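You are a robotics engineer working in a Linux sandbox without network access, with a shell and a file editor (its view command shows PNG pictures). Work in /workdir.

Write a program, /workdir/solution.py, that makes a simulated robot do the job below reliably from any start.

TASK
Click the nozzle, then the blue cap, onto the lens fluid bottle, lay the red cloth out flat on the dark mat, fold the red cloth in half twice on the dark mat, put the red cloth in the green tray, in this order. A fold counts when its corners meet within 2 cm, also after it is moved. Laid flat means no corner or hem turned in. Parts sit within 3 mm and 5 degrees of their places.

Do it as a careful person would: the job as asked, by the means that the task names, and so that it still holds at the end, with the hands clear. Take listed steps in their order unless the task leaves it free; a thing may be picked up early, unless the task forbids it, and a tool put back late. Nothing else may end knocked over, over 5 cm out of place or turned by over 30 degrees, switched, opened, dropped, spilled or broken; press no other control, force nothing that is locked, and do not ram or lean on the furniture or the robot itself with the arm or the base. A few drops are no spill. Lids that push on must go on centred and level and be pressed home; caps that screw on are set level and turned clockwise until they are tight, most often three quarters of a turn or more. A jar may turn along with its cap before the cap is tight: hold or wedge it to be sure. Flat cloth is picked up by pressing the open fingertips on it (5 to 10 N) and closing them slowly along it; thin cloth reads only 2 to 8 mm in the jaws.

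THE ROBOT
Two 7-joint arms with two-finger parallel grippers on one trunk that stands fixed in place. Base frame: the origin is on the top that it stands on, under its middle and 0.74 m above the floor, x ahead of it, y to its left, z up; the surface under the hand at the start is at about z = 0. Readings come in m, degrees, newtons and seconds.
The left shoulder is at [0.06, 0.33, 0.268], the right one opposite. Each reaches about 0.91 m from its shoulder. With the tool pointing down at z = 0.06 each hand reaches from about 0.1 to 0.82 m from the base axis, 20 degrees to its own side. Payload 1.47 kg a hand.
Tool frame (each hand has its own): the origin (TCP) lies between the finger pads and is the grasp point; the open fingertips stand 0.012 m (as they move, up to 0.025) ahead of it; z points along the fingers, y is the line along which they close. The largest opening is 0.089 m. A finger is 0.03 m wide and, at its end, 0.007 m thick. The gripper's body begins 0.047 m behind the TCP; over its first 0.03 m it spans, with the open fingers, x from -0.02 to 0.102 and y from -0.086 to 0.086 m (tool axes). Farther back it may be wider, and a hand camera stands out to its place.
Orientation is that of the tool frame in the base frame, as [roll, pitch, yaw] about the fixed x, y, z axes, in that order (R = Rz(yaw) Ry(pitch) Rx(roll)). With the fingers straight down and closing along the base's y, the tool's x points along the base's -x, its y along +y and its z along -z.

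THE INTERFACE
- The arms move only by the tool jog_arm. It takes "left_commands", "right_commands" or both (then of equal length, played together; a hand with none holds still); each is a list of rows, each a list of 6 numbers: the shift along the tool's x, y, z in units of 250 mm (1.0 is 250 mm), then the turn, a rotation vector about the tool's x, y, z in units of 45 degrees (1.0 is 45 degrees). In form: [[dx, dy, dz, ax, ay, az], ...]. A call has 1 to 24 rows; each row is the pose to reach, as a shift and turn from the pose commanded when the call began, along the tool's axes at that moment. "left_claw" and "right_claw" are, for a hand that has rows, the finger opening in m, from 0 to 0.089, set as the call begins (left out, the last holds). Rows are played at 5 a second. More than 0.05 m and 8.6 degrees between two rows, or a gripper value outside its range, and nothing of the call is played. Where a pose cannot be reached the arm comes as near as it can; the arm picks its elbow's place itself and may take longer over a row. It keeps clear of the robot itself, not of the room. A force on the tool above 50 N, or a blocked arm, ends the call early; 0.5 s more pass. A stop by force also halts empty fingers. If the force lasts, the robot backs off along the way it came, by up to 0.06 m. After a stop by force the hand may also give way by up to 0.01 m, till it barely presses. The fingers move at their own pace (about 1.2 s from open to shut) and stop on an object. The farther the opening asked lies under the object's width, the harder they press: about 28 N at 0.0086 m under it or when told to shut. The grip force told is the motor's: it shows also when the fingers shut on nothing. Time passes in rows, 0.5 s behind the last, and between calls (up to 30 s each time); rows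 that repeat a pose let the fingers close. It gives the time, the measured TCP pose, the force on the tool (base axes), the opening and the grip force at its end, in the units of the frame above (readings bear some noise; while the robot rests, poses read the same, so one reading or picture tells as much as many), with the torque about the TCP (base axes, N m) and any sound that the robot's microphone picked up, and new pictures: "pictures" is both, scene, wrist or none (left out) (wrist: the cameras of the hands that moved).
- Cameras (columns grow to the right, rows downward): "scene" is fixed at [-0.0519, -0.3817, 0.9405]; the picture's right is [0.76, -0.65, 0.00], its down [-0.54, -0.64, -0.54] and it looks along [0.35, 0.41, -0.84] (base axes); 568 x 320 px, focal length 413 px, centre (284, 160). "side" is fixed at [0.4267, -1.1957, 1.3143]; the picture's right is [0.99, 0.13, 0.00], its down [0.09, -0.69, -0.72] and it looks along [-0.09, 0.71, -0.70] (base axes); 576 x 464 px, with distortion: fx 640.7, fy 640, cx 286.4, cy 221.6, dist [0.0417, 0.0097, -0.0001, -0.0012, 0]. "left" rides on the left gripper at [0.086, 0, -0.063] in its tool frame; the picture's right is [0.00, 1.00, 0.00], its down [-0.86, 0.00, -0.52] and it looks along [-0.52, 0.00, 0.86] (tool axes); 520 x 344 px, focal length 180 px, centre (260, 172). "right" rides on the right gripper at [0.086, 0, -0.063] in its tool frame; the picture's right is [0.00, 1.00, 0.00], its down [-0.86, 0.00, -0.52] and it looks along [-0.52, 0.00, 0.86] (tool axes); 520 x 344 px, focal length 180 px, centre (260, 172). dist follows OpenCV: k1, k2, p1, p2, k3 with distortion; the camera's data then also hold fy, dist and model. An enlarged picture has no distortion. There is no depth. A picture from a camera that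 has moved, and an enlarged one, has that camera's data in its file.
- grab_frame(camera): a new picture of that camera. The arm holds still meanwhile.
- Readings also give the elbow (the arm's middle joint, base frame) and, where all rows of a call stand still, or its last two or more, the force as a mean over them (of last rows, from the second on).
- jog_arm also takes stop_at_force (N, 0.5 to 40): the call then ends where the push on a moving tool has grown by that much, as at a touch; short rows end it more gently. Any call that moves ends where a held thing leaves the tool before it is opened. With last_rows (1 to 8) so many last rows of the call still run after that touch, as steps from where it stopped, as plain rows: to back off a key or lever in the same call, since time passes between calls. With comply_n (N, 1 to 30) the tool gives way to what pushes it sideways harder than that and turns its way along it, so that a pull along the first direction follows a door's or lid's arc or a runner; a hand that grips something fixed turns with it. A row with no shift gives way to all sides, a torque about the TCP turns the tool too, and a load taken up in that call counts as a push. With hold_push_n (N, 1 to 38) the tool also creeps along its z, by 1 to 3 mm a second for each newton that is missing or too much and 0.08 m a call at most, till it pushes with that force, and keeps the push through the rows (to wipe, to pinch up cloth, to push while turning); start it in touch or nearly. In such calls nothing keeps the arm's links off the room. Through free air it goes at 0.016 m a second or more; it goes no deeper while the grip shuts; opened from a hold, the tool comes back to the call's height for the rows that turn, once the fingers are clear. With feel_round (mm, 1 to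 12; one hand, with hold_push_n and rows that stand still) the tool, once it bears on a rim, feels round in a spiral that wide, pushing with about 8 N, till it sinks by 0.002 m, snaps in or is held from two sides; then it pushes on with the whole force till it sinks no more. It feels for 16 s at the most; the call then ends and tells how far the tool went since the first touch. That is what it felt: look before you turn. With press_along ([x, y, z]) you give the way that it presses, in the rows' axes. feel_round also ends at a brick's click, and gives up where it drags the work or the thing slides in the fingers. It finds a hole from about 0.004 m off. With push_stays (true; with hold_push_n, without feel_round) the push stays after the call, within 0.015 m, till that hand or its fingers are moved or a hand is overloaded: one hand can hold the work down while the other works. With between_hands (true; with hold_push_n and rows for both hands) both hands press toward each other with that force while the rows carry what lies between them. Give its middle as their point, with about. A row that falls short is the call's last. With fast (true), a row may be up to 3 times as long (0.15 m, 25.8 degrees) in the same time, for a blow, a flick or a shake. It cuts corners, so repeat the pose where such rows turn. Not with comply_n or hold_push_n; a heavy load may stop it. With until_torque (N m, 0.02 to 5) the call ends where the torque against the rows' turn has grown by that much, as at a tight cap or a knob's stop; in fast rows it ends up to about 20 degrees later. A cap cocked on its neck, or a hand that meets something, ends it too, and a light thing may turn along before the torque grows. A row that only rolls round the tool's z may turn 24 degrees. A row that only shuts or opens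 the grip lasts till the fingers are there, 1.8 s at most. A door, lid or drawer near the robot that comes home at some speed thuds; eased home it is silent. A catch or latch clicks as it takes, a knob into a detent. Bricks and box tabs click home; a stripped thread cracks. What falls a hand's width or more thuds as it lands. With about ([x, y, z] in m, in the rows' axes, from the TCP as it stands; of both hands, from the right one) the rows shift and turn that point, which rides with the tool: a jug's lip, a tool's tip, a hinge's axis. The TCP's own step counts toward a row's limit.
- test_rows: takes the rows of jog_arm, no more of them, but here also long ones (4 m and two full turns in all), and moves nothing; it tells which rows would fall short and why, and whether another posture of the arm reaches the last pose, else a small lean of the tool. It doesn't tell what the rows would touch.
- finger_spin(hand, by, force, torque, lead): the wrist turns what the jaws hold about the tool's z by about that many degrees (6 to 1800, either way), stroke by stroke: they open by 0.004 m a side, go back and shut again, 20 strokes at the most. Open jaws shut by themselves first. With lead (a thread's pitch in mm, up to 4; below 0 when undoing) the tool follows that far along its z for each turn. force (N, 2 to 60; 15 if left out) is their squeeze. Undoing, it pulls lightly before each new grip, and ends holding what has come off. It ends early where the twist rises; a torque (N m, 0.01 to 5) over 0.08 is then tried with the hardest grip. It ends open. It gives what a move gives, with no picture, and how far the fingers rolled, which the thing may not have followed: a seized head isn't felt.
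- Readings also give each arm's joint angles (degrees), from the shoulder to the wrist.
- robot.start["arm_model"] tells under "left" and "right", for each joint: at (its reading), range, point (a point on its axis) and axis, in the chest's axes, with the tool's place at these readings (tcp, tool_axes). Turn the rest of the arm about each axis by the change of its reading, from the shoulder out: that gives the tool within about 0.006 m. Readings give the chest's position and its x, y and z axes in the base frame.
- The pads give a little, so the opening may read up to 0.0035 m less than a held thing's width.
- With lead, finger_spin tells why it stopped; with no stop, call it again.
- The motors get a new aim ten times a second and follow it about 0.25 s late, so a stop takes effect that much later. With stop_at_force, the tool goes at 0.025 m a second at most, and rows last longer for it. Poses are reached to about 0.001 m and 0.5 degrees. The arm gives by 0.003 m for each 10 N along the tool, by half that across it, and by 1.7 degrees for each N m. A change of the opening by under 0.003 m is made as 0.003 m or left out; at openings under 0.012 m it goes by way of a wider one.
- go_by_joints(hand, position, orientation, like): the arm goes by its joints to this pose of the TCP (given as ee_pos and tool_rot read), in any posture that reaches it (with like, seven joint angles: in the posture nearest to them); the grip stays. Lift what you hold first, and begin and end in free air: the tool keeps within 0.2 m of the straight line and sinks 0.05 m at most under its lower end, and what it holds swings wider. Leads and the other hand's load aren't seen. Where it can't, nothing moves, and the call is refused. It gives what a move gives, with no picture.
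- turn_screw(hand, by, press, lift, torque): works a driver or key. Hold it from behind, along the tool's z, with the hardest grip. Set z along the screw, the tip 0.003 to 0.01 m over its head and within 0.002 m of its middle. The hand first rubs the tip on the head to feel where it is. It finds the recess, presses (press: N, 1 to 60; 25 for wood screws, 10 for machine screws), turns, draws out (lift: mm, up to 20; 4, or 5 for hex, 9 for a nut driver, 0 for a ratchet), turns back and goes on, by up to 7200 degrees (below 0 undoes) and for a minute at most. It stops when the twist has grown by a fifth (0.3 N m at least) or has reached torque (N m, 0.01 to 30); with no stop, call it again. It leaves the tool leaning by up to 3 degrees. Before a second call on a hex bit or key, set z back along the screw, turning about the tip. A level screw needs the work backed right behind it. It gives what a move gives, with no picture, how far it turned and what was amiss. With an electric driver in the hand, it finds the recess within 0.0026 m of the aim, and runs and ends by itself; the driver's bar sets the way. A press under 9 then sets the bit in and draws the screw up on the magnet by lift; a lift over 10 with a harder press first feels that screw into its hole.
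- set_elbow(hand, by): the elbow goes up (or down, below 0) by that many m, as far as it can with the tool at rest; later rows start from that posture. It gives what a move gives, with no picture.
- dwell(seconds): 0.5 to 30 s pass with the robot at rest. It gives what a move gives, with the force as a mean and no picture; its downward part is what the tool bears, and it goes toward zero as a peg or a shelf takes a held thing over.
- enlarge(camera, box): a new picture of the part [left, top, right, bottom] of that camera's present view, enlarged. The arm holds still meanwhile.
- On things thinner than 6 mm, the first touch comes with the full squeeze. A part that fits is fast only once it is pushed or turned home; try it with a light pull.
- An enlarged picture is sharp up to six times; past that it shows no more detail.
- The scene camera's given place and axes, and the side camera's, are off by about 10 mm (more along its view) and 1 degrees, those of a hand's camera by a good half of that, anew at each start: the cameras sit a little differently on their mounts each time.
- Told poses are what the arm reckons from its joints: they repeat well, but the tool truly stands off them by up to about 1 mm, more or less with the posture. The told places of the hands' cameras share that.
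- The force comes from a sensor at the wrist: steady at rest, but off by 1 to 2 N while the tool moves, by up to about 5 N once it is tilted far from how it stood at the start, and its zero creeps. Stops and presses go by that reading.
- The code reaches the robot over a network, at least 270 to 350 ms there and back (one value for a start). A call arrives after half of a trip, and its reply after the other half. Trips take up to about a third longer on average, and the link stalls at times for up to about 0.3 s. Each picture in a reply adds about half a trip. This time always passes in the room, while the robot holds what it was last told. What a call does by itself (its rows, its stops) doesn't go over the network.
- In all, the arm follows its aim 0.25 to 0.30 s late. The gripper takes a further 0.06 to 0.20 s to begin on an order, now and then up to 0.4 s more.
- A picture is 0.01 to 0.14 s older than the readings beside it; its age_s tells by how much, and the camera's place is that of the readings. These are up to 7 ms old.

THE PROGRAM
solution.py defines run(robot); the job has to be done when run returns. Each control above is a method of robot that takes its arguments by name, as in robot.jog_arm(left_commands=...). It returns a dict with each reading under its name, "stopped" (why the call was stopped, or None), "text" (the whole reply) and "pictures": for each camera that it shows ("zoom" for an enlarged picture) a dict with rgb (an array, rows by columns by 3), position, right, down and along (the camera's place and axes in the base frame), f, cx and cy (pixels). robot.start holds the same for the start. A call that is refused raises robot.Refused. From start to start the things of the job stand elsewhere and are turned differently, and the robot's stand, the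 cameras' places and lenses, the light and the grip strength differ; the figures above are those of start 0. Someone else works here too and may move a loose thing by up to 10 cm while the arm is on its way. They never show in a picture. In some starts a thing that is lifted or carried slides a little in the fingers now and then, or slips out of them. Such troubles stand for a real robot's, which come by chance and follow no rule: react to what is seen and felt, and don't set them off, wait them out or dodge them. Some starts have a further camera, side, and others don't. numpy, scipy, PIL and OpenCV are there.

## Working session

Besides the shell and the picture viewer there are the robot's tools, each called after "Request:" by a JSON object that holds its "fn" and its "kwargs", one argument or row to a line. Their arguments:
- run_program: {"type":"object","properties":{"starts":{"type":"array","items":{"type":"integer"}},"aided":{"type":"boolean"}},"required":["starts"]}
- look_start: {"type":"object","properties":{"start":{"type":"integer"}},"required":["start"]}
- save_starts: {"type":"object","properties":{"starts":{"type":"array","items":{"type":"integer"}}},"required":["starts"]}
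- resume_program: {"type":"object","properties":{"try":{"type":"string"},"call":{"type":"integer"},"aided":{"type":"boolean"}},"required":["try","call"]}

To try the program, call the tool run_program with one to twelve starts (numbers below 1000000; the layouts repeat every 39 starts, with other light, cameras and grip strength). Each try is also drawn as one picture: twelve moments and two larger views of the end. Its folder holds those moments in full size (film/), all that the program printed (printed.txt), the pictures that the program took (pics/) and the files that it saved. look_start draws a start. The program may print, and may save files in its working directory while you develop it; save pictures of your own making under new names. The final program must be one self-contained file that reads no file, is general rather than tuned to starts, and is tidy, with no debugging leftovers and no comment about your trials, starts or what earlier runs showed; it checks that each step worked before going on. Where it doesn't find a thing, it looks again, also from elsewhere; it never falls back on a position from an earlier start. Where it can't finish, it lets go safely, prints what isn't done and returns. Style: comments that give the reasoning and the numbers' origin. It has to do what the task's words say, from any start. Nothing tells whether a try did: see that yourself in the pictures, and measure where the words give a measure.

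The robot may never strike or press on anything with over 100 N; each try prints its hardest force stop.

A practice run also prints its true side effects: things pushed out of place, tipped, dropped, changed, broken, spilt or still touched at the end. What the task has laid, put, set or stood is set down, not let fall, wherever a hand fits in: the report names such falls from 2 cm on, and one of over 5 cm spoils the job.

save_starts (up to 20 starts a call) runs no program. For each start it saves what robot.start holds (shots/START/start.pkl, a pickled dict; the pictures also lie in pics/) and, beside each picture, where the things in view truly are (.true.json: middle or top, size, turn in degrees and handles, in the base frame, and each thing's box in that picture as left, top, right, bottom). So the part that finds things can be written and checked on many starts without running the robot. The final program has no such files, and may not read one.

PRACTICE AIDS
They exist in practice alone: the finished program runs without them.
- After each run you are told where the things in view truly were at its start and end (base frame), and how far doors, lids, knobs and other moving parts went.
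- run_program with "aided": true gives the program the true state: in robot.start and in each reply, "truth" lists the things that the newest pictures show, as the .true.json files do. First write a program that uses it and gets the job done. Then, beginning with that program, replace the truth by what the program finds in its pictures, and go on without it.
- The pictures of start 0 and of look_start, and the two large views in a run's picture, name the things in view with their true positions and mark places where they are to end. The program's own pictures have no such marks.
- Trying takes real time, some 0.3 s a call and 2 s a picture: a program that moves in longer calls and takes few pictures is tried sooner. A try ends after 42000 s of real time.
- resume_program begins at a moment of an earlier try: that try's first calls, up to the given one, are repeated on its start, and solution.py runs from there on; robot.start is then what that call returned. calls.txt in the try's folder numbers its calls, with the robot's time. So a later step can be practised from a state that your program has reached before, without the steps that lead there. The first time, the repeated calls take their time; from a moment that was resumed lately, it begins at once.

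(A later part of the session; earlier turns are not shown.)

```bash
cd /workdir && cat dev/fold.py
```

```text
class Folder(ClothWork):
    """Folds the flat cloth twice and takes it to the tray.

    Each fold pinches the middle line at both ends and lifts it: the halves then hang face to face,
    corner on corner, and are drawn down onto the mat together.
    """

    def fold_path(self, poses, ridge, end, thickness, tilt):
        """Two-hand poses that lift a pinched ridge, turn it to an azimuth and lay it down at `end`.

        Where the layers bend out of the jaws, the upper ones take the shorter way and so stick out
        behind. The fingers are therefore tipped back at the end, which lessens that bend.
        """
        way, turn, middle = heading(ridge - 90), wrap(ridge - bearing(poses)), midpoint(poses)
        hang = [carried(poses, middle + (end - way * 0.235 - middle) * t, 0.20, turn * t) for t in np.linspace(0, 1, 4)]
        # The fingertips' distance before the ridge's last place, their height and their share of the tilt.
        lay = ((0.235, 0.165, 0), (0.225, 0.135, 0), (0.16, 0.115, 0), (0.065, thickness + 0.03, 1), (0.022, thickness + 0.003, 1))
        lay = [{hand: tipped(pose, -way * tilt * share, height) for hand, pose in carried(poses, end - way * before, 0, turn).items()}
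               for before, height, share in lay]
        # Going on a little with the jaws ajar, the rear finger brushes the ridge down.
        return hang, lay, {hand: pose.but(xy=pose.xy + way * 0.033, z=pose.z + 0.004) for hand, pose in lay[-1].items()}

    def lay_fold(self, poses, ridge, end, thickness, tilt, stand=False):
        bench, way = self.bench, heading(ridge - 90)
        hang, lay, brush = self.fold_path(poses, ridge, end, thickness, tilt)
        self.carry(hang + lay[:1], speed=0.1, turn=25, rest=3)
        offsets(self, "hung", way)  #DEV
        self.carry(lay[1:], speed=0.12, turn=30, rest=1)
        offsets(self, "laid", way); peek(self, "laid")  #DEV
        if stand:
            up = {hand: tipped(pose, way * tilt, thickness - 0.002) for hand, pose in lay[-1].items()}
            bench.move(by_hand([up]), turn=30, rest=1)
            bench.stay(HANDS, 2, claw=0.03)
            peek(self, "open")  #DEV
            self.withdraw(HANDS)
        else:
            bench.stay(HANDS, 2, claw=0.022)
            bench.move(by_hand([brush, carried(brush, midpoint(brush), 0.09)]), speed=0.08)
            bench.move(above(carried(hang[-1], midpoint(brush) - way * 0.04, CLEAR)))
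        offsets(self, "released", way)  #DEV
        self.room.things["cloth"] = end - way * SIDE / 4
        return way

    def strip_places(self):
        """Ridge azimuths and places for the first fold that keep the strip on the mat and free, best first."""
        mat, places = self.room.mat, []
        # The strip is left aslant, so that for the second fold the hands stand side by side.
        for ridge in (105, 115, 125, 133):
            for middle in mat.middle + np.mgrid[-0.04:0.09:0.02, -0.09:0.08:0.02].reshape(2, -1).T:
                strip = Rectangle(middle, ridge, (SIDE, SIDE / 2))
                rim = np.linspace(strip.corners(), np.roll(strip.corners(), 1, axis=0), 6)
                if mat.outside(rim).max() < -0.015 and self.room.tray.outside(rim).min() > 0.025 \
                        and strip.outside(self.room.things["bottle"]) > 0.06:
                    places.append((dist(middle, (0.41, 0.14)) + abs(ridge - 125) / 300, ridge, middle))
        return [(ridge, middle + heading(ridge - 90) * SIDE / 4) for _, ridge, middle in sorted(places, key=lambda p: p[0])]

    def plan_strip(self, shape, tilt):
        """Grips, ridge azimuth and place for the first fold, or None."""
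        grips = []
        for side in range(4):
            start, end = shape.lane(side, 0.5)
            across = unit(end - start)
            first, last = shape.span(start, end)
            ends = [start + across * run for run in (last - 0.015, first + 0.015)]
            for flips in ((0, 180), (180, 180), (0, 0), (180, 0)):
                poses = {hand: astride(hand, xy, azimuth(across) + flip) for hand, xy, flip in zip(HANDS, ends, flips)}
                if abs(wrap(azimuth(across) - 115)) < 70 and self.grip_room(poses) > 0.002:
                    grips.append(poses)
        for ridge, end in self.strip_places():
            for poses in sorted(grips, key=lambda poses: abs(wrap(bearing(poses) - ridge))):
                hang, lay, brush = self.fold_path(poses, ridge, end, 0.006, tilt)
                if all(self.path_room([step]) > 0.001 for step in (brush, lay[0], lay[2], hang[0])):
                    return poses, ridge, end
        return None

    def fold_once(self, shape):
        """Fold the flat cloth to a strip; returns the direction of its closed edge, or None."""
        for tilt in (35, 20, 0):
            plan = self.plan_strip(shape, tilt)
            if plan is not None:
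                break
        else:
            return None
        poses, ridge, end = plan
        LOG("FOLD1", ridge, end, round(bearing(poses)), "tilt", tilt); sort_corners(self, shape, poses)  #DEV
        mark(self, [p.xy for p in poses.values()], "fold1")  #DEV
        self.hover(poses)
        self.set_on(poses, RIDGE)
        self.raise_ridge(poses, 7, 3)
        self.shut(HANDS)
        if not self.ridges(0.0008, 0.0008):
            return None
        self.carry([carried(poses, midpoint(poses), 0.10)], speed=0.1, rest=1)
        offsets(self, "tent", heading(bearing(poses) - 90))  #DEV
        return self.lay_fold(carried(poses, midpoint(poses), 0.10, wider=0.003), ridge, end, 0.006, tilt)

    def raise_ridge(self, poses, push, steps):
        """Hands that stand on the cloth press and close on it. One that gets nothing tries again, more firmly."""
        bench = self.bench
        for more in (0, 5, 10):
            if more:
                bench.shift(poses, up=0.015)
                self.set_on(poses, RIDGE + 0.002)
            bench.stay(poses, 3, hold_push_n=push + more)
            self.draw_in(poses, push + more, steps)
            bench.stay(poses, claw=0.0)
            LOG("RAISE", more, [(h, bench.opening(h)) for h in poses])  #DEV
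            poses = {hand: pose for hand, pose in poses.items() if hand not in self.holding(poses)}
            if not poses:
                break

    def ridges(self, *least):
        """Whether the left and the right jaws read at least so much, and neither is wedged; if not, they let go."""
        if all(low <= self.bench.opening(hand) < 0.006 for hand, low in zip(HANDS, least)):
            return True
        self.unpinch(HANDS, over=0.006, opening=0.05)
        return False

    def plan_packet(self, poses, tilt):
        """Ridge azimuth and place for the second fold, so that the packet faces a free way to the tray."""
        mat, tray, options = self.room.mat, self.room.tray, []
        for ridge in range(-10, 50, 5):
            way = heading(ridge - 90)
            for middle in mat.middle + np.mgrid[-0.10:0.14:0.03, -0.15:0.12:0.03].reshape(2, -1).T:
                packet = Rectangle(middle, ridge, (SIDE / 2, SIDE / 2))
                end, course = middle + way * SIDE / 4, azimuth(tray.middle - middle)
                route = np.linspace(middle - way * 0.12, tray.middle, 12)
                if mat.outside(packet.corners()).max() > -0.015 or tray.outside(end) < 0.09 or mat.outside(route[0]) > 0:
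                    continue
                near = np.linalg.norm(route - self.room.things["bottle"], axis=1).min()
                cost = abs(wrap(course - azimuth(way))) + 0.5 * abs(wrap(course - tray.yaw, 90)) \
                    + 40 * dist(middle, tray.middle) + 2000 * max(0, 0.14 - near) + 1.3 * max(0, 25 - ridge)
                options.append((cost, ridge, end))
        for cost, ridge, end in sorted(options, key=lambda option: option[0]):
            hang, lay, brush = self.fold_path(poses, ridge, end, 0.012, tilt)
            if all(self.path_room([step]) > 0.002 for step in [brush] + lay[::-1] + hang):
                LOG("PACKET cost %.0f" % cost, ridge, end, "turn %.0f" % wrap(azimuth(tray.middle - end) - ridge + 90), "tilt", tilt)  #DEV
                return ridge, end, 0.012, tilt
        return None

    def fold_again(self, shape, closed):
        """Fold the strip to a packet; returns the direction of the new closed edge, or None."""
        start, end = max((shape.lane(side, 0.5) for side in range(4)), key=lambda lane: unit(lane[1] - lane[0]) @ closed)
        across = unit(end - start)
        first, last = shape.span(start, end)
        options = []
        for lean, flip in np.ndindex(6, 2):
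            # The hands stand only 0.11 m apart, so they lean away from each other.
            poses = {"left": astride("left", start + across * (last - 0.015), azimuth(across), -across * (4 + 4 * lean)),
                     "right": astride("right", start + across * (first + 0.016), azimuth(across) + 180 * flip, across * (1 + lean))}
            room = self.grip_room(poses)
            options.append((min(room, 0.008) - lean / 1000 + flip / 2000, room, poses))
        _, room, poses = max(options, key=lambda option: option[0])
        plan = next(filter(None, (self.plan_packet(poses, tilt) for tilt in (40, 25, 15, 0))), None)
        LOG("FOLD2", "room %.3f" % room, "lean", [p.lean.round() for p in poses.values()], "ridge %.0f" % azimuth(across), "width %.3f" % (last - first)); sort_corners(self, shape, poses)  #DEV
        if room < -0.003 or plan is None:
            return None
        mark(self, [p.xy for p in poses.values()], "fold2")  #DEV
        self.pinch_strip(poses, across)
        # Two nested ridges read about 3.3 mm and one alone 2 mm; at the closed edge the layers can't part.
        offsets(self, "z50", -left_of(across)); peek(self, "z50")  #DEV
        if not self.ridges(0.0008, 0.0008):
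            return None
        self.carry([carried(poses, midpoint(poses), 0.085)], speed=0.08, rest=1)
        offsets(self, "tent", -left_of(across)); peek(self, "tent")  #DEV
        return self.lay_fold(poses, *plan, V.pick("stand", (False, True)))

    def pinch_strip(self, poses, across):
        """Pinch both layers of the strip: the left hand at its closed edge, the right at its open one.

        At the open edge the lower layer would stay behind. So the left hand goes first and pulls its
        ridge lightly, which makes both layers rise alike between the right hand's fingers.
        """
        bench = self.bench
        push, taut = V.pick("p2", ((9, 0), (9, 1), (16, 0), (16, 1), (16, 1)))
        self.hover(poses)
        self.set_on(poses, RIDGE)
        bench.stay(["right"], 3, hold_push_n=push)
        self.raise_ridge({"left": poses["left"]}, 8, 2)
        bench.shift(["left"], up=0.025, speed=0.05, stop_at_force=2.5)
        bench.shift(["left"], across * 0.015, speed=0.01, stop_at_force=2)
        for opening in np.linspace(RIDGE, 0.0055, 4)[1:]:
            if taut:
                bench.shift(["left"], across * (0.002 if opening > 0.03 else 0.001), rest=1)
            offsets(self, "step", -left_of(across)); peek(self, "step%.0f" % (1000 * opening))  #DEV
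            bench.move({"right": poses["right"].but(z=bench.aim["right"].z)}, rest=1, hold_push_n=push, claw=opening)
        bench.stay(["right"], claw=0.0)
        bench.move({hand: pose.but(z=0.05) for hand, pose in poses.items()}, speed=0.06, rest=1)
        LOG("PINCH", [(h, bench.opening(h), bench.reading[h + "_grasp_force"]) for h in HANDS])  #DEV

    @staticmethod
    def closed_side(shape, front):
        return max(range(4), key=lambda side: unit(np.diff(shape.lane(side, 0.5), axis=0)[0]) @ front)

    def tray_path(self, grip, front, length, tilt):
        """Poses that draw a packet, held at its front and so long behind the grip, low over the tray's rim."""
        tray, way = self.room.tray, unit(self.room.tray.middle - grip.xy)
        turn, path = wrap(azimuth(way) - azimuth(front)), []
        for xy in np.linspace(grip.xy, tray.middle + way * (length / 2 - 0.015), 16)[1:]:
            # Lower than 0.08 m the packet snags on the rim and takes the light tray along.
            run, coming = dist(xy, grip.xy), (xy - tray.middle) @ way < 0
            z = min(0.05 + run * 0.6, np.interp(tray.outside(xy), (-0.1, -0.04), (0.05, 0.10)) if coming else 0.05)
            pose = Pose(xy, z, grip.yaw + turn * (1 - np.exp(-run / 0.1)))
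            path.append(self.room.off_wall("right", tipped(pose, -way * tilt * min(run / 0.15, 1), z - FINGERTIP)))
        return path[:-1] + [path[-1].but(z=path[-1].z - 0.005)], way

    def to_tray(self, shape, front):
        """Take the packet by the middle of its closed edge and draw it into the tray; returns that way, or None."""
        bench, hand = self.bench, "right"
        back, edge = shape.lane(self.closed_side(shape, front), 0.5)
        front = unit(edge - back)
        first, last = shape.span(back, edge)
        how, inset = V.pick("grasp", (("free", 0.018), ("pin", 0.012)) if V.now["stand"] else (("pin", 0.018), ("pin", 0.013)))
        opening, options = 0.03, []
        for turn, tilt in itertools.product((90, -90), (35, 20, 0)):
            # One finger stands off the cloth and scoops the edge up against the other, which stays where it is.
            pose = astride(hand, back + front * (last - inset + opening / 2), azimuth(front) + turn, -front * (10 if how == "pin" else 0))
            shut = pose.but(xy=pose.xy - front * ((opening - 0.0055) / 2 if how == "pin" else 0.003))
            path, way = self.tray_path(shut, front, (shut.xy - back) @ front - first, tilt)
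            room = min(self.room.margin({hand: step}) for step in [pose] + path)
            options.append((min(room, 0.003) + room / 100 + tilt / 20000, room, pose, shut, path, way, tilt))
        _, room, pose, shut, path, way, tilt = max(options, key=lambda option: option[0])
        mark(self, [pose.xy], "carry"); LOG("CARRY room %.3f" % room, "tilt", tilt, "lean", path[-1].lean)  #DEV
        if room < -0.005:
            return None
        offsets(self, "c0", front)  #DEV
        self.hover({hand: pose})
        if how == "pin":
            self.set_on({hand: pose}, opening, 0.018)
            bench.stay([hand], 2, hold_push_n=4)
            peek(self, "g0")  #DEV
            for share in (0.5, 1.0):
                bench.move({hand: pose.toward(shut, share).but(z=bench.aim[hand].z)},
                           rest=1, hold_push_n=4, claw=opening - share * (opening - 0.0055))
                peek(self, "g%.0f" % (2 * share))  #DEV
        else:
            bench.move({hand: pose.but(z=0.06)}, claw=opening + 0.008)
            bench.move({hand: pose.but(z=FINGERTIP + 0.009)}, speed=0.05, rest=1)
            self.trail = [{hand: pose.but(z=0.05)}]
            peek(self, "g0")  #DEV
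            bench.move({hand: shut.but(z=FINGERTIP + 0.009)}, rest=3, claw=0.0055)
            peek(self, "g2")  #DEV
        if not self.shut([hand]):
            self.unpinch([hand])
            return None
        offsets(self, "c1", front); peek(self, "c1")  #DEV
        self.carry([{hand: step} for step in path], speed=0.06, rest=1)
        offsets(self, "c2", way); peek(self, "c2")  #DEV
        bench.stay([hand], 2, claw=0.022)
        clear = path[-1].but(xy=path[-1].xy + way * 0.02, z=path[-1].z + 0.002)
        bench.move({hand: [self.room.off_wall(hand, step) for step in (clear, clear.but(z=CLEAR, lean=(0, 0)))]}, speed=0.1)
        offsets(self, "c3", way)  #DEV
        self.room.things["cloth"] = path[-1].xy - way * 0.06
        return way
```

```bash
cd /workdir && cat dev/cloth.py
```

```text
# The cloth bends in lengths of about 15 mm. Fingers set this far apart raise a sharp ridge even when
# they stand 7 mm off; from 50 mm a piece may wedge flat across the jaws, and at 34 mm none rises.
RIDGE = 0.043


def midpoint(poses):
    return (poses["left"].xy + poses["right"].xy) / 2


def bearing(poses):
    """Azimuth of the line from the right hand to the left."""
    return azimuth(poses["left"].xy - poses["right"].xy)


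def width(poses):
    return dist(poses["left"].xy, poses["right"].xy)


def carried(poses, middle, z, turn=0.0, wider=0.0):
    """Two hands moved as one body: turned about their middle, which goes to a new place."""
    spin = np.array([heading(turn), left_of(heading(turn))]).T
    offsets = {hand: spin @ (pose.xy - midpoint(poses)) for hand, pose in poses.items()}
    return {hand: Pose(middle + offsets[hand] + unit(offsets[hand]) * wider / 2, z, pose.yaw + turn, spin @ pose.lean)
            for hand, pose in poses.items()}


def tipped(pose, lean, height):
    """The hand leant further about its fingertips, which go to this height."""
    leant = pose.but(lean=pose.lean + lean)
    p = np.array([*(pose.p + FINGERTIP * pose.R[:, 2])[:2], height]) - FINGERTIP * leant.R[:, 2]
    return leant.but(xy=p, z=p[2])


def upright(poses):
    return {hand: pose.but(lean=(0, 0)) for hand, pose in poses.items()}


def eased(poses):
    """The poses, leant as far as the arms need to reach them and to keep clear of each other."""
    poses = {hand: within_reach(hand, pose) for hand, pose in poses.items()}
    if len(poses) < 2:
        return poses
    # It is the wrist of the arm that is stretched out the more that can keep back.
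    hand = "right" if arm_radius("right", poses["right"].xy) > arm_radius("left", poses["left"].xy) - 0.15 else "left"
    pose, other = poses[hand], body(OTHER[hand], poses[OTHER[hand]])
    way = heading(arm_azimuth(hand, pose.xy) + (25 if hand == "right" else -10))
    for lean in range(0, 25, 3):
        leant = tipped(pose, way * lean, pose.z + FINGERTIP * pose.R[2, 2])
        if gap(other, body(hand, leant)) > (0.008 if hand == "right" else 0.025):
            break
    return {**poses, hand: leant}


def above(poses):
    """Where hands come to their grips and leave them: high over them, and close hands 6 cm farther apart."""
    if len(poses) == 2:
        return eased(carried(poses, midpoint(poses), CLEAR, wider=np.clip(0.27 - width(poses), 0, 0.06)))
    return {hand: within_reach(hand, pose.but(z=CLEAR)) for hand, pose in poses.items()}


def by_hand(steps):
    """A list of steps, each with a pose for every hand at work, as a list of poses for each hand."""
    steps = [eased(step) for step in steps]
    return {hand: [step[hand] for step in steps] for hand in steps[0]}


def strain(poses):
    """A small cost for leaning and for wrists far from the middle of their range, in m of room."""
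    return sum(np.linalg.norm(pose.lean) / 5000 + abs(pose.yaw - arm_azimuth(hand, pose.xy)) / 100000
               for hand, pose in poses.items())


class ClothWork:
    """What all work on the cloth needs: seeing it, pinching it and letting it go."""

    def __init__(self, bench):
        self.bench, self.room = bench, bench.room
        self.trail = []

    def view(self, tag=""):
        """The cloth's shape, from above and enlarged."""
        bench, mat = self.bench, self.room.mat
        around = self.room.things["cloth"]
        for turn in (20, -25, 70, 0):
            hand = "right" if around[1] < mat.middle[1] - 0.24 else "left"
            yaw = arm_azimuth(hand, around) + (turn if hand == "left" else -turn)
            picture = bench.look(hand, around, 0.42, yaw)
            shape = find_cloth(picture, mat, around, 0.4, 0.002)
            if shape is None:
                around = mat.middle if hand == "right" else mat.middle - (0.1, 0.45)
                continue
            around = self.room.things["cloth"] = shape.middle
            if shape.whole:
                break
        if shape is None:
            raise Failed("the red cloth is nowhere in sight")
        picture = bench.close_up(hand, picture, at_height(shape.line, 0.002))
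        shape = find_cloth(picture, mat, shape.middle, 0.26) or shape
        label(self, shape, picture, hand, tag)  #DEV
        return shape

    def hover(self, poses):
        """Bring the hands over their grips, first the one with the freer way; a hand with none waits aside."""
        bench, over = self.bench, above(poses)

        def room(hand):
            return gap(body(hand, over[hand]), body(OTHER[hand], bench.aim[OTHER[hand]]))

        for hand in HANDS:
            if hand not in poses or (len(poses) == 2 and max(map(room, HANDS)) < 0.08):
                bench.park(hand)
        if not all(bench.go(hand, over[hand]) for hand in sorted(over, key=room, reverse=True)):
            raise Setback("a hand could not get over the cloth")

    def set_on(self, poses, opening, thickness=0.012):
        """Set the fingertips, opened so far, on the cloth."""
        low = {hand: pose.but(z=0.05) for hand, pose in poses.items()}
        self.bench.move(low, claw=opening, rest=1)
        if self.shortfall(low) > 0.008:
            self.withdraw(poses)
            raise Setback("a hand could not get down to the cloth")
        for hand, pose in poses.items():
            self.bench.touch(hand, pose, thickness)
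        self.trail = [{hand: self.bench.aim[hand].but(z=0.05) for hand in HANDS}]

    def shortfall(self, poses):
        return max(dist(self.bench.aim[hand].p, pose.p) for hand, pose in poses.items())

    def carry(self, steps, **options):
        """Take the held cloth through these steps. If the arms can't, it goes back the way it came and is let go."""
        self.bench.move(by_hand(steps), **options)
        off = [self.shortfall(eased(step)) for step in steps]
        if off[-1] < 0.012:
            self.trail += steps
            return
        back = [{hand: step[hand] for hand in steps[0]} for step in self.trail + steps[:int(np.argmin(off))]][::-1]
        self.bench.move(by_hand(back), speed=0.12)
        self.unpinch(list(steps[0]))
        raise Setback("the arms could not go all the way with the cloth")

    def nip(self, poses, opening, push, rows):
        """Set the open fingertips on the cloth, press for so many rows, and shut them; returns the hands that hold it."""
        self.set_on(poses, opening)
        if rows:
            self.bench.stay(poses, rows, hold_push_n=push)
        self.bench.stay(poses, 2, hold_push_n=push, claw=0.0055)
        return self.shut(poses)

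    def pinch(self, poses):
        """Pinch up the top layer of cloth under each hand; returns the hands that hold it.

        Shut before the push has built up, the fingers take only the top layer. A hand that gets
        nothing tries once more: wider, firmer and a little farther in.
        """
        held = self.nip(poses, 0.045, 6, 0)
        empty = {hand: pose.but(xy=pose.xy + 0.007 * unit(self.room.things["cloth"] - pose.xy))
                 for hand, pose in poses.items() if hand not in held}
        if empty:
            self.nip(empty, 0.06, 9, 2)
        return self.holding(poses)

    def draw_in(self, poses, push, steps=3):
        """Close the fingers in steps along the cloth, under a push that has built up before."""
        for opening in np.linspace(RIDGE, 0.0055, steps + 1)[1:]:
            self.bench.move({hand: pose.but(z=self.bench.aim[hand].z) for hand, pose in poses.items()},
                            rest=1, hold_push_n=push, claw=opening)

    def shut(self, hands):
        self.bench.stay(hands, claw=0.0)
        self.bench.shift(hands, up=0.02, speed=0.1, rest=1)
        LOG("PINCH", [(h, self.bench.opening(h), self.bench.reading[h + "_grasp_force"]) for h in hands])  #DEV
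        return self.holding(hands)

    def holding(self, hands):
        # One layer of cloth reads about 1 mm in the jaws.
        return [hand for hand in hands if self.bench.opening(hand) > 0.0006]

    def unpinch(self, hands, way=(0.0, 0.0), over=0.004, opening=0.055):
        """Open under a light push, the rear finger standing still: that draws the ridge out flat again."""
        bench, goals = self.bench, {}
        bench.move({hand: bench.aim[hand].but(z=FINGERTIP + over) for hand in hands}, speed=0.1)
        bench.stay(hands, 2, hold_push_n=5)
        for hand in hands:
            pose = bench.aim[hand]
            jaws = heading(pose.yaw + 90)
            goals[hand] = pose.but(xy=pose.xy + jaws * np.clip(0.04 * jaws @ way, -0.025, 0.025))
        bench.move(goals, speed=0.03, rest=2, claw=opening, hold_push_n=5)
        self.withdraw(hands)

    def withdraw(self, hands):
        self.bench.shift(hands, up=0.04, speed=0.1)
        self.bench.move(above({hand: self.bench.aim[hand] for hand in hands}), claw=OPEN)

    def grip_room(self, poses):
        """The least room that the hands have at these grips and on their way down to them."""
        room = self.room.margin(poses)
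        return min(room, self.room.margin(above(poses)) + 0.005) if room > -0.01 else room

    def path_room(self, steps):
        """The least room that the hands, and the cloth that hangs between them, have along a path."""
        room = []
        for step in steps:
            line = np.linspace(step["left"].xy, step["right"].xy, 12)
            near = np.linalg.norm(line - self.room.things["bottle"], axis=1).min()
            room += [self.room.margin(eased(step)), near - 0.05 if step["left"].z < 0.35 else 1]
        return min(room)
```

```bash
cd /workdir && cat dev/motion.py dev/bench.py
```

```text
import collections
import itertools
import re

import cv2
import numpy as np
from scipy import ndimage, optimize
from scipy.spatial.transform import Rotation

HANDS = ("left", "right")
OTHER = {"left": "right", "right": "left"}
SHOULDER = {"left": np.array([0.06, 0.33, 0.268]), "right": np.array([0.06, -0.33, 0.268])}
ROW_TIME = 0.2      # rows are played at 5 a second
MAX_ROWS = 24       # rows in one call
OPEN = 0.089        # largest opening of the jaws


class Failed(Exception):
    """A step did not work; the message says which."""


class Setback(Exception):
    """A move on the cloth went amiss; the hands are free again, and it can be tried anew."""


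def unit(v):
    v = np.asarray(v, float)
    return v / max(np.linalg.norm(v), 1e-12)


def dist(a, b):
    return float(np.linalg.norm(np.subtract(a, b)))


def azimuth(v):
    return float(np.degrees(np.arctan2(v[1], v[0])))


def heading(degrees):
    return np.array([np.cos(np.radians(degrees)), np.sin(np.radians(degrees))])


def left_of(v):
    return np.array([-v[1], v[0]])


def wrap(degrees, period=360.0):
    return (degrees + period / 2) % period - period / 2


class Pose:
    """A pose of the tool: the TCP, the azimuth of the camera's side (yaw), and a lean.

    The yaw is not wrapped, so it also says which way round the wrist has to turn. The lean is a
    level vector, in degrees, toward which the fingers point away from straight down.
    """

    def __init__(self, xy, z, yaw, lean=(0.0, 0.0)):
        self.p = np.array([xy[0], xy[1], z], float)
        self.yaw = float(yaw)
        self.lean = np.array(lean, float)

    @property
    def xy(self):
        return self.p[:2]

    @property
    def z(self):
        return self.p[2]

    @property
    def R(self):
        tip = Rotation.from_rotvec([self.lean[1], -self.lean[0], 0.0], degrees=True)
        return (tip * Rotation.from_euler("xyz", [180, 0, self.yaw], degrees=True)).as_matrix()

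    @staticmethod
    def from_matrix(p, R, yaw_near):
        lean = unit(R[:2, 2]) * np.degrees(np.arccos(np.clip(-R[2, 2], -1, 1)))
        upright = Rotation.from_rotvec([-lean[1], lean[0], 0.0], degrees=True).as_matrix() @ R
        return Pose(p, p[2], yaw_near + wrap(azimuth(upright[:, 0]) - yaw_near), lean)

    def but(self, xy=None, z=None, yaw=None, lean=None):
        return Pose(self.xy if xy is None else xy, self.z if z is None else z,
                    self.yaw if yaw is None else yaw, self.lean if lean is None else lean)

    def toward(self, other, t):
        p = self.p + (other.p - self.p) * t
        return Pose(p, p[2], self.yaw + (other.yaw - self.yaw) * t,
                    self.lean + (other.lean - self.lean) * t)


def arm_azimuth(hand, xy):
    return azimuth(np.asarray(xy)[:2] - SHOULDER[hand][:2])


def arm_radius(hand, xy):
    return dist(np.asarray(xy)[:2], SHOULDER[hand][:2])


def wrist_yaw(hand, xy, yaw, period=360.0):
    """The equal of this yaw that leaves the last joint nearest the middle of its range."""
    middle = arm_azimuth(hand, xy)
    return middle + wrap(yaw - middle, period)


def stretch(hand, pose):
    """Distance from shoulder to wrist centre (arm model: 0.247 m up the tool, 0.076 m inward)."""
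    along = pose.R[:, 2]
    flange = pose.p - 0.247 * along - SHOULDER[hand]
    return float(np.linalg.norm(flange - 0.076 * unit(flange - along * (flange @ along))))


def within_reach(hand, pose):
    """The pose, leant outward or inward as far as the arm needs.

    By the arm model the wrist can be 0.135 to 0.649 m from the shoulder; these limits leave some bend.
    """
    outward = heading(arm_azimuth(hand, pose.xy)) * (1 if stretch(hand, pose) > 0.4 else -1)
    for lean in range(0, 70, 2):
        leant = pose.but(lean=pose.lean + outward * lean)
        if 0.155 < stretch(hand, leant) < 0.62:
            break
    return leant


class Arms:
    """The robot's two arms, moved in base coordinates."""

    def __init__(self, robot):
        self.robot = robot
        self.reading = robot.start
        self.aim = {hand: self.measured(hand) for hand in HANDS}
        self.pushed = set()
        self.snaps = 0

    def note(self, reply):
        if "left_ee_pos" in reply:
            self.reading = reply
            self.snaps += reply["text"].count("snap")
        return reply

    def measured(self, hand):
        p = np.array(self.reading[hand + "_ee_pos"], float)
        R = Rotation.from_euler("xyz", self.reading[hand + "_tool_rot"], degrees=True).as_matrix()
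        # The last joint tells which turn the wrist is on; the two arms are mirror images.
        joint = self.reading[hand + "_joint angles"][6]
        return Pose.from_matrix(p, R, arm_azimuth(hand, p) + (joint if hand == "left" else -joint))

    def opening(self, hand):
        return self.reading[hand + "_grip_width"]

    def force(self, hand):
        return np.array(self.reading[hand + "_contact_force"], float)

    def rows(self, hand, poses):
        p, R = self.aim[hand].p, self.aim[hand].R
        return [[*map(float, R.T @ (pose.p - p) / 0.25),
                 *map(float, Rotation.from_matrix(R.T @ pose.R).as_rotvec(degrees=True) / 45)]
                for pose in poses]

    def play(self, paths, claw=None, **options):
        """Play equally long lists of poses, one a row. True if they were all reached."""
        first = 0
        while first < len(next(iter(paths.values()))):
            call = dict(options)
            for hand, path in paths.items():
                call[hand + "_commands"] = self.rows(hand, path[first:first + MAX_ROWS])
                if claw is not None and first == 0:
                    call[hand + "_claw"] = float(claw)
            reply = self.note(self.robot.jog_arm(**call))
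            cut = bool(reply["stopped"]) or "out of reach" in reply["text"]
            for hand, path in paths.items():
                # A held push leaves the commanded pose deeper than the tool, by an untold amount;
                # the two agree again once the tool has been moved into free air.
                last = path[first:first + MAX_ROWS][-1]
                if "hold_push_n" in options:
                    self.pushed.add(hand)
                    last = self.measured(hand)
                elif hand in self.pushed and last.z > self.aim[hand].z + 0.01:
                    self.pushed.remove(hand)
                    last = self.measured(hand)
                self.aim[hand] = self.measured(hand) if cut else last
            # The robot also tells of a lost thing when fingers merely come off one; the grips are checked afterwards.
            lost = re.search(r"row (\d+) [^:]*: the held thing left", reply["text"])
            if lost:
                rest = {hand: path[first + int(lost[1]) - 1:] for hand, path in paths.items()}
                lead = self.paths({hand: path[0] for hand, path in rest.items()}, 0.15, 30)
                return self.play({hand: lead[hand] + rest[hand][1:] for hand in paths}, **options)
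            if cut:
                return False
            first += MAX_ROWS
        return True

    def paths(self, goals, speed, turn):
        """Rows that go through poses (a pose or a list for each hand) in straight lines, the hands in step."""
        paths = {hand: [self.aim[hand]] for hand in goals}
        for leg in zip(*(goal if isinstance(goal, list) else [goal] for goal in goals.values())):
            starts = [path[-1] for path in paths.values()]
            seconds = max(max(dist(a.p, b.p) / speed, (abs(a.yaw - b.yaw) + dist(a.lean, b.lean)) / turn)
                          for a, b in zip(starts, leg))
            count = max(1, int(np.ceil(seconds / ROW_TIME)))
            for path, a, b in zip(paths.values(), starts, leg):
                path += [a.toward(b, step / count) for step in range(1, count + 1)]
        return {hand: path[1:] for hand, path in paths.items()}

    def move(self, goals, speed=0.22, turn=40.0, rest=0, **options):
        """Go through poses at so many m and degrees a second, and rest for so many rows."""
        return self.play({hand: path + path[-1:] * rest for hand, path in self.paths(goals, speed, turn).items()}, **options)

    def can_go(self, goals):
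        """Whether the robot, by its own reckoning, could go through these poses from here."""
        reply = self.robot.test_rows(**{hand + "_commands": self.rows(hand, path) for hand, path in goals.items()})
        LOG("TEST", reply["text"][:230])  #DEV
        return "would fall short" not in reply["text"]

    def swing(self, hand, pose):
        """Go through free air by the joints, to the posture with the elbow straight up.

        Left to themselves over many moves, the elbows wander outward until they meet a wall.
        """
        side = 1 if hand == "right" else -1
        bearing, radius = arm_azimuth(hand, pose.xy), arm_radius(hand, pose.xy)
        # Shoulder, elbow and wrist pitch need only be rough; these hold for a hand held high.
        like = [side * bearing, 170 * (radius - 0.47), 0, 195 - 190 * radius, 0, 75, side * (bearing - pose.yaw)]
        turn = Rotation.from_matrix(pose.R).as_euler("xyz", degrees=True)
        reply = self.note(self.robot.go_by_joints(hand=hand, position=pose.p.tolist(), orientation=turn.tolist(),
                                                  like=[float(angle) for angle in like]))
        self.aim[hand] = self.measured(hand)
        self.pushed.discard(hand)
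        return not reply["stopped"]

    def stay(self, hands, rows=1, **options):
        return self.play({hand: [self.aim[hand]] * rows for hand in hands}, **options)

FINGERTIP = 0.025   # nearly shut, the fingertips stand this far ahead of the TCP
CLEAR = 0.20        # at this height the fingers pass over everything on the table
NEAR = 0.42         # this near its shoulder a hand can swing and turn clear of the wall
# Views of the table before the robot (hand, place and height of the camera, yaw), each wrist turned three ways.
SURVEY = (("right", (0.36, 0.0), 0.36, -80), ("right", (0.26, -0.03), 0.40, 10), ("right", (0.28, 0.03), 0.42, 100),
          ("left", (0.38, 0.18), 0.45, 0), ("left", (0.36, 0.12), 0.36, -100), ("left", (0.38, 0.25), 0.40, 90))


def drawn_in(hand, pose):
    return pose.but(xy=SHOULDER[hand][:2] + NEAR * heading(arm_azimuth(hand, pose.xy)), z=min(pose.z, 0.35), lean=(0, 0))


def by_fingertips(hand, xy, yaw, lean=(0.0, 0.0)):
    """The pose whose shut fingertips touch the table at xy."""
    pose = within_reach(hand, Pose(xy, FINGERTIP, wrist_yaw(hand, xy, yaw), lean))
    return pose.but(xy=pose.xy - FINGERTIP * pose.R[:2, 2])


def astride(hand, xy, yaw, lean=(0.0, 0.0)):
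    """The pose whose open fingertips touch the table to both sides of xy.

    For reach it may only lean along the gap between them, or one finger would stay in the air. It
    then stands on the fingers' rear corners, 15 mm from their middle, so it goes forward for that.
    """
    yaw = wrist_yaw(hand, xy, yaw)
    for more in sorted(range(-39, 40, 3), key=abs):
        pose = Pose(xy + heading(yaw) * np.clip(more / 600, -0.01, 0.01), FINGERTIP, yaw, lean + heading(yaw) * more)
        pose = pose.but(xy=pose.xy - FINGERTIP * pose.R[:2, 2])
        if 0.148 < stretch(hand, pose) < 0.635:
            return pose
    return Pose(xy, FINGERTIP, yaw, lean)


class Bench(Arms):
    """The arms with their cameras, and what they have found out about the table."""

    def __init__(self, robot):
        super().__init__(robot)
        self.room = Room()
        self.mounts = {hand: np.zeros(6) for hand in HANDS}
        # Where a hand waits: high, on its own side, out of the other hand's way and view.
        self.parking = {"left": Pose((0.26, 0.48), 0.28, 10), "right": Pose((0.33, -0.27), 0.30, 0)}

    def go(self, hand, pose):
        """Take an empty hand to a pose high over the table, with its fingers open. True if it got there."""
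        if self.aim[hand].z < CLEAR - 0.01 or self.opening(hand) < OPEN - 0.005:
            self.move({hand: self.aim[hand].but(z=max(CLEAR, self.aim[hand].z))}, claw=OPEN)
        stops = [pose]
        if self.room.mat is not None and self.arc_room(hand, self.aim[hand], pose) < 0.02:
            stops = [drawn_in(hand, end) for end in (self.aim[hand], pose) if arm_radius(hand, end.xy) > NEAR + 0.01] + stops
        for stop in stops:
            try:
                if not self.swing(hand, stop):
                    return False
            except self.robot.Refused:
                if self.room.mat is None or self.room.before_wall(body(hand, within_reach(hand, stop))) > 0:
                    self.move({hand: within_reach(hand, stop)}, rest=1, stop_at_force=15)
        return dist(self.aim[hand].p, pose.p) < 0.015

    def arc_room(self, hand, a, b):
        """Going by its joints, a hand swings round its shoulder; how far from the wall does it stay at the least?"""
        radius = max(arm_radius(hand, a.xy), arm_radius(hand, b.xy))
        bearings = np.linspace(arm_azimuth(hand, a.xy), arm_azimuth(hand, b.xy), 9)
        poses = [a.toward(b, t).but(xy=SHOULDER[hand][:2] + radius * heading(bearing))
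                 for t, bearing in zip(np.linspace(0, 1, 9), bearings)]
        return min(self.room.before_wall(body(hand, pose)[:9]) for pose in poses)

    def park(self, hand):
        if dist(self.aim[hand].p, self.parking[hand].p) > 0.01:
            self.go(hand, self.parking[hand])

    def picture(self, hand):
        """A new picture. The camera's told place strays from the told tool by a millimetre, so it is worked out anew."""
        data = self.note(self.robot.grab_frame(camera=hand))["pictures"][hand]
        pose = self.measured(hand)
        return Picture({**data, "position": pose.p + pose.R @ CAMERA_IN_TOOL}, self.mounts[hand])

    def close_up(self, hand, picture, points, border=8):
        """An enlarged picture of the part of the present view that holds these points."""
        pixels = picture.project(points)
        low = np.maximum(pixels.min(axis=0) - border, 0)
        high = np.minimum(pixels.max(axis=0) + border, picture.rgb.shape[1::-1])
        box = [int(edge) for edge in (*low, *high)]
        data = self.robot.enlarge(camera=hand, box=box)["pictures"]["zoom"]
        return Picture({**data, "position": picture.data["position"]}, self.mounts[hand])

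    def look(self, hand, xy, height, yaw):
        if self.room.mat is not None:
            # The walls behind the mat and to its left leave no room to look from farther out.
            xy = np.minimum(xy, self.room.mat.middle + (0.17, 0.25))
        # Nor can the arm fold up so far as to look down close by its shoulder.
        xy = xy + heading(arm_azimuth(hand, xy)) * max(0.2 - arm_radius(hand, xy), 0)
        self.park(OTHER[hand])
        self.go(hand, camera_over(hand, xy, height, yaw))
        return self.picture(hand)

    def survey(self):
        """Find the mat and the tray, and calibrate both hand cameras on the mat's edges."""
        self.park("left")
        views = []
        for aside in (0.0, -0.06, 0.06):
            for hand, (x, y), height, yaw in SURVEY:
                views.append((hand, self.look(hand, (x, y + aside), height, yaw).data))
            mat = find_mat([Picture(data) for _, data in views])
            if mat is not None:
                mounts, mat, error = calibrate(views, mat)
                LOG("CALIB", error, mat.middle, mat.size, mounts)  #DEV
                if error < 0.6 and dist(mat.size, MAT_SIZE) < 0.015:
                    self.mounts, self.room.mat = mounts, mat
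                    self.parking["left"] = Pose((0.26, max(0.48, mat.middle[1] + 0.36)), 0.28, 10)
                    return self.find_tray()
        raise Failed("the dark mat is nowhere in sight")

    def find_tray(self):
        """Look for the tray beside the mat, and measure it from straight above."""
        mat = self.room.mat
        around = mat.middle + (0.1, -0.35) if self.room.tray is None else self.room.tray.middle
        for turn in (0, 0, -30, 30, 0):
            tray = spot_tray(self.look("right", around, 0.42, turn), mat)
            if tray is None:
                around = around + (-0.06, turn / 200)
            elif dist(tray.middle, around) < 0.07 and np.abs(tray.size - TRAY_SIZE).max() < 0.012:
                self.room.tray = Rectangle(tray.middle, tray.yaw, (TRAY_SIZE, TRAY_SIZE))
                LOG("TRAY", tray.middle, tray.yaw, tray.size, tr(self, "green tray"))  #DEV
                return
            else:
                around = np.minimum(tray.middle, mat.middle + 0.2)
        # With the cloth over its rim the tray can't be measured, and its last place stands.
        if self.room.tray is None:
            raise Failed("the green tray is nowhere in sight")

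    def touch(self, hand, pose, thickness=0.012):
        """Lower the hand at this place until the fingertips meet what lies there, no thicker than told."""
        # The force reading wavers while the tool moves, so a stop in mid-air is no touch.
        for _ in range(3):
            self.move({hand: pose.but(z=FINGERTIP - 0.02)}, speed=0.025, stop_at_force=3)
            if self.aim[hand].z < FINGERTIP + thickness:
                return True
        return False

    def shift(self, hands, by=(0.0, 0.0), up=0.0, **options):
        return self.move({hand: self.aim[hand].but(xy=self.aim[hand].xy + by, z=self.aim[hand].z + up)
                          for hand in hands}, **options)

    def rise(self, hands, z=CLEAR, **options):
        return self.move({hand: within_reach(hand, self.aim[hand].but(z=z)) for hand in hands}, **options)
```

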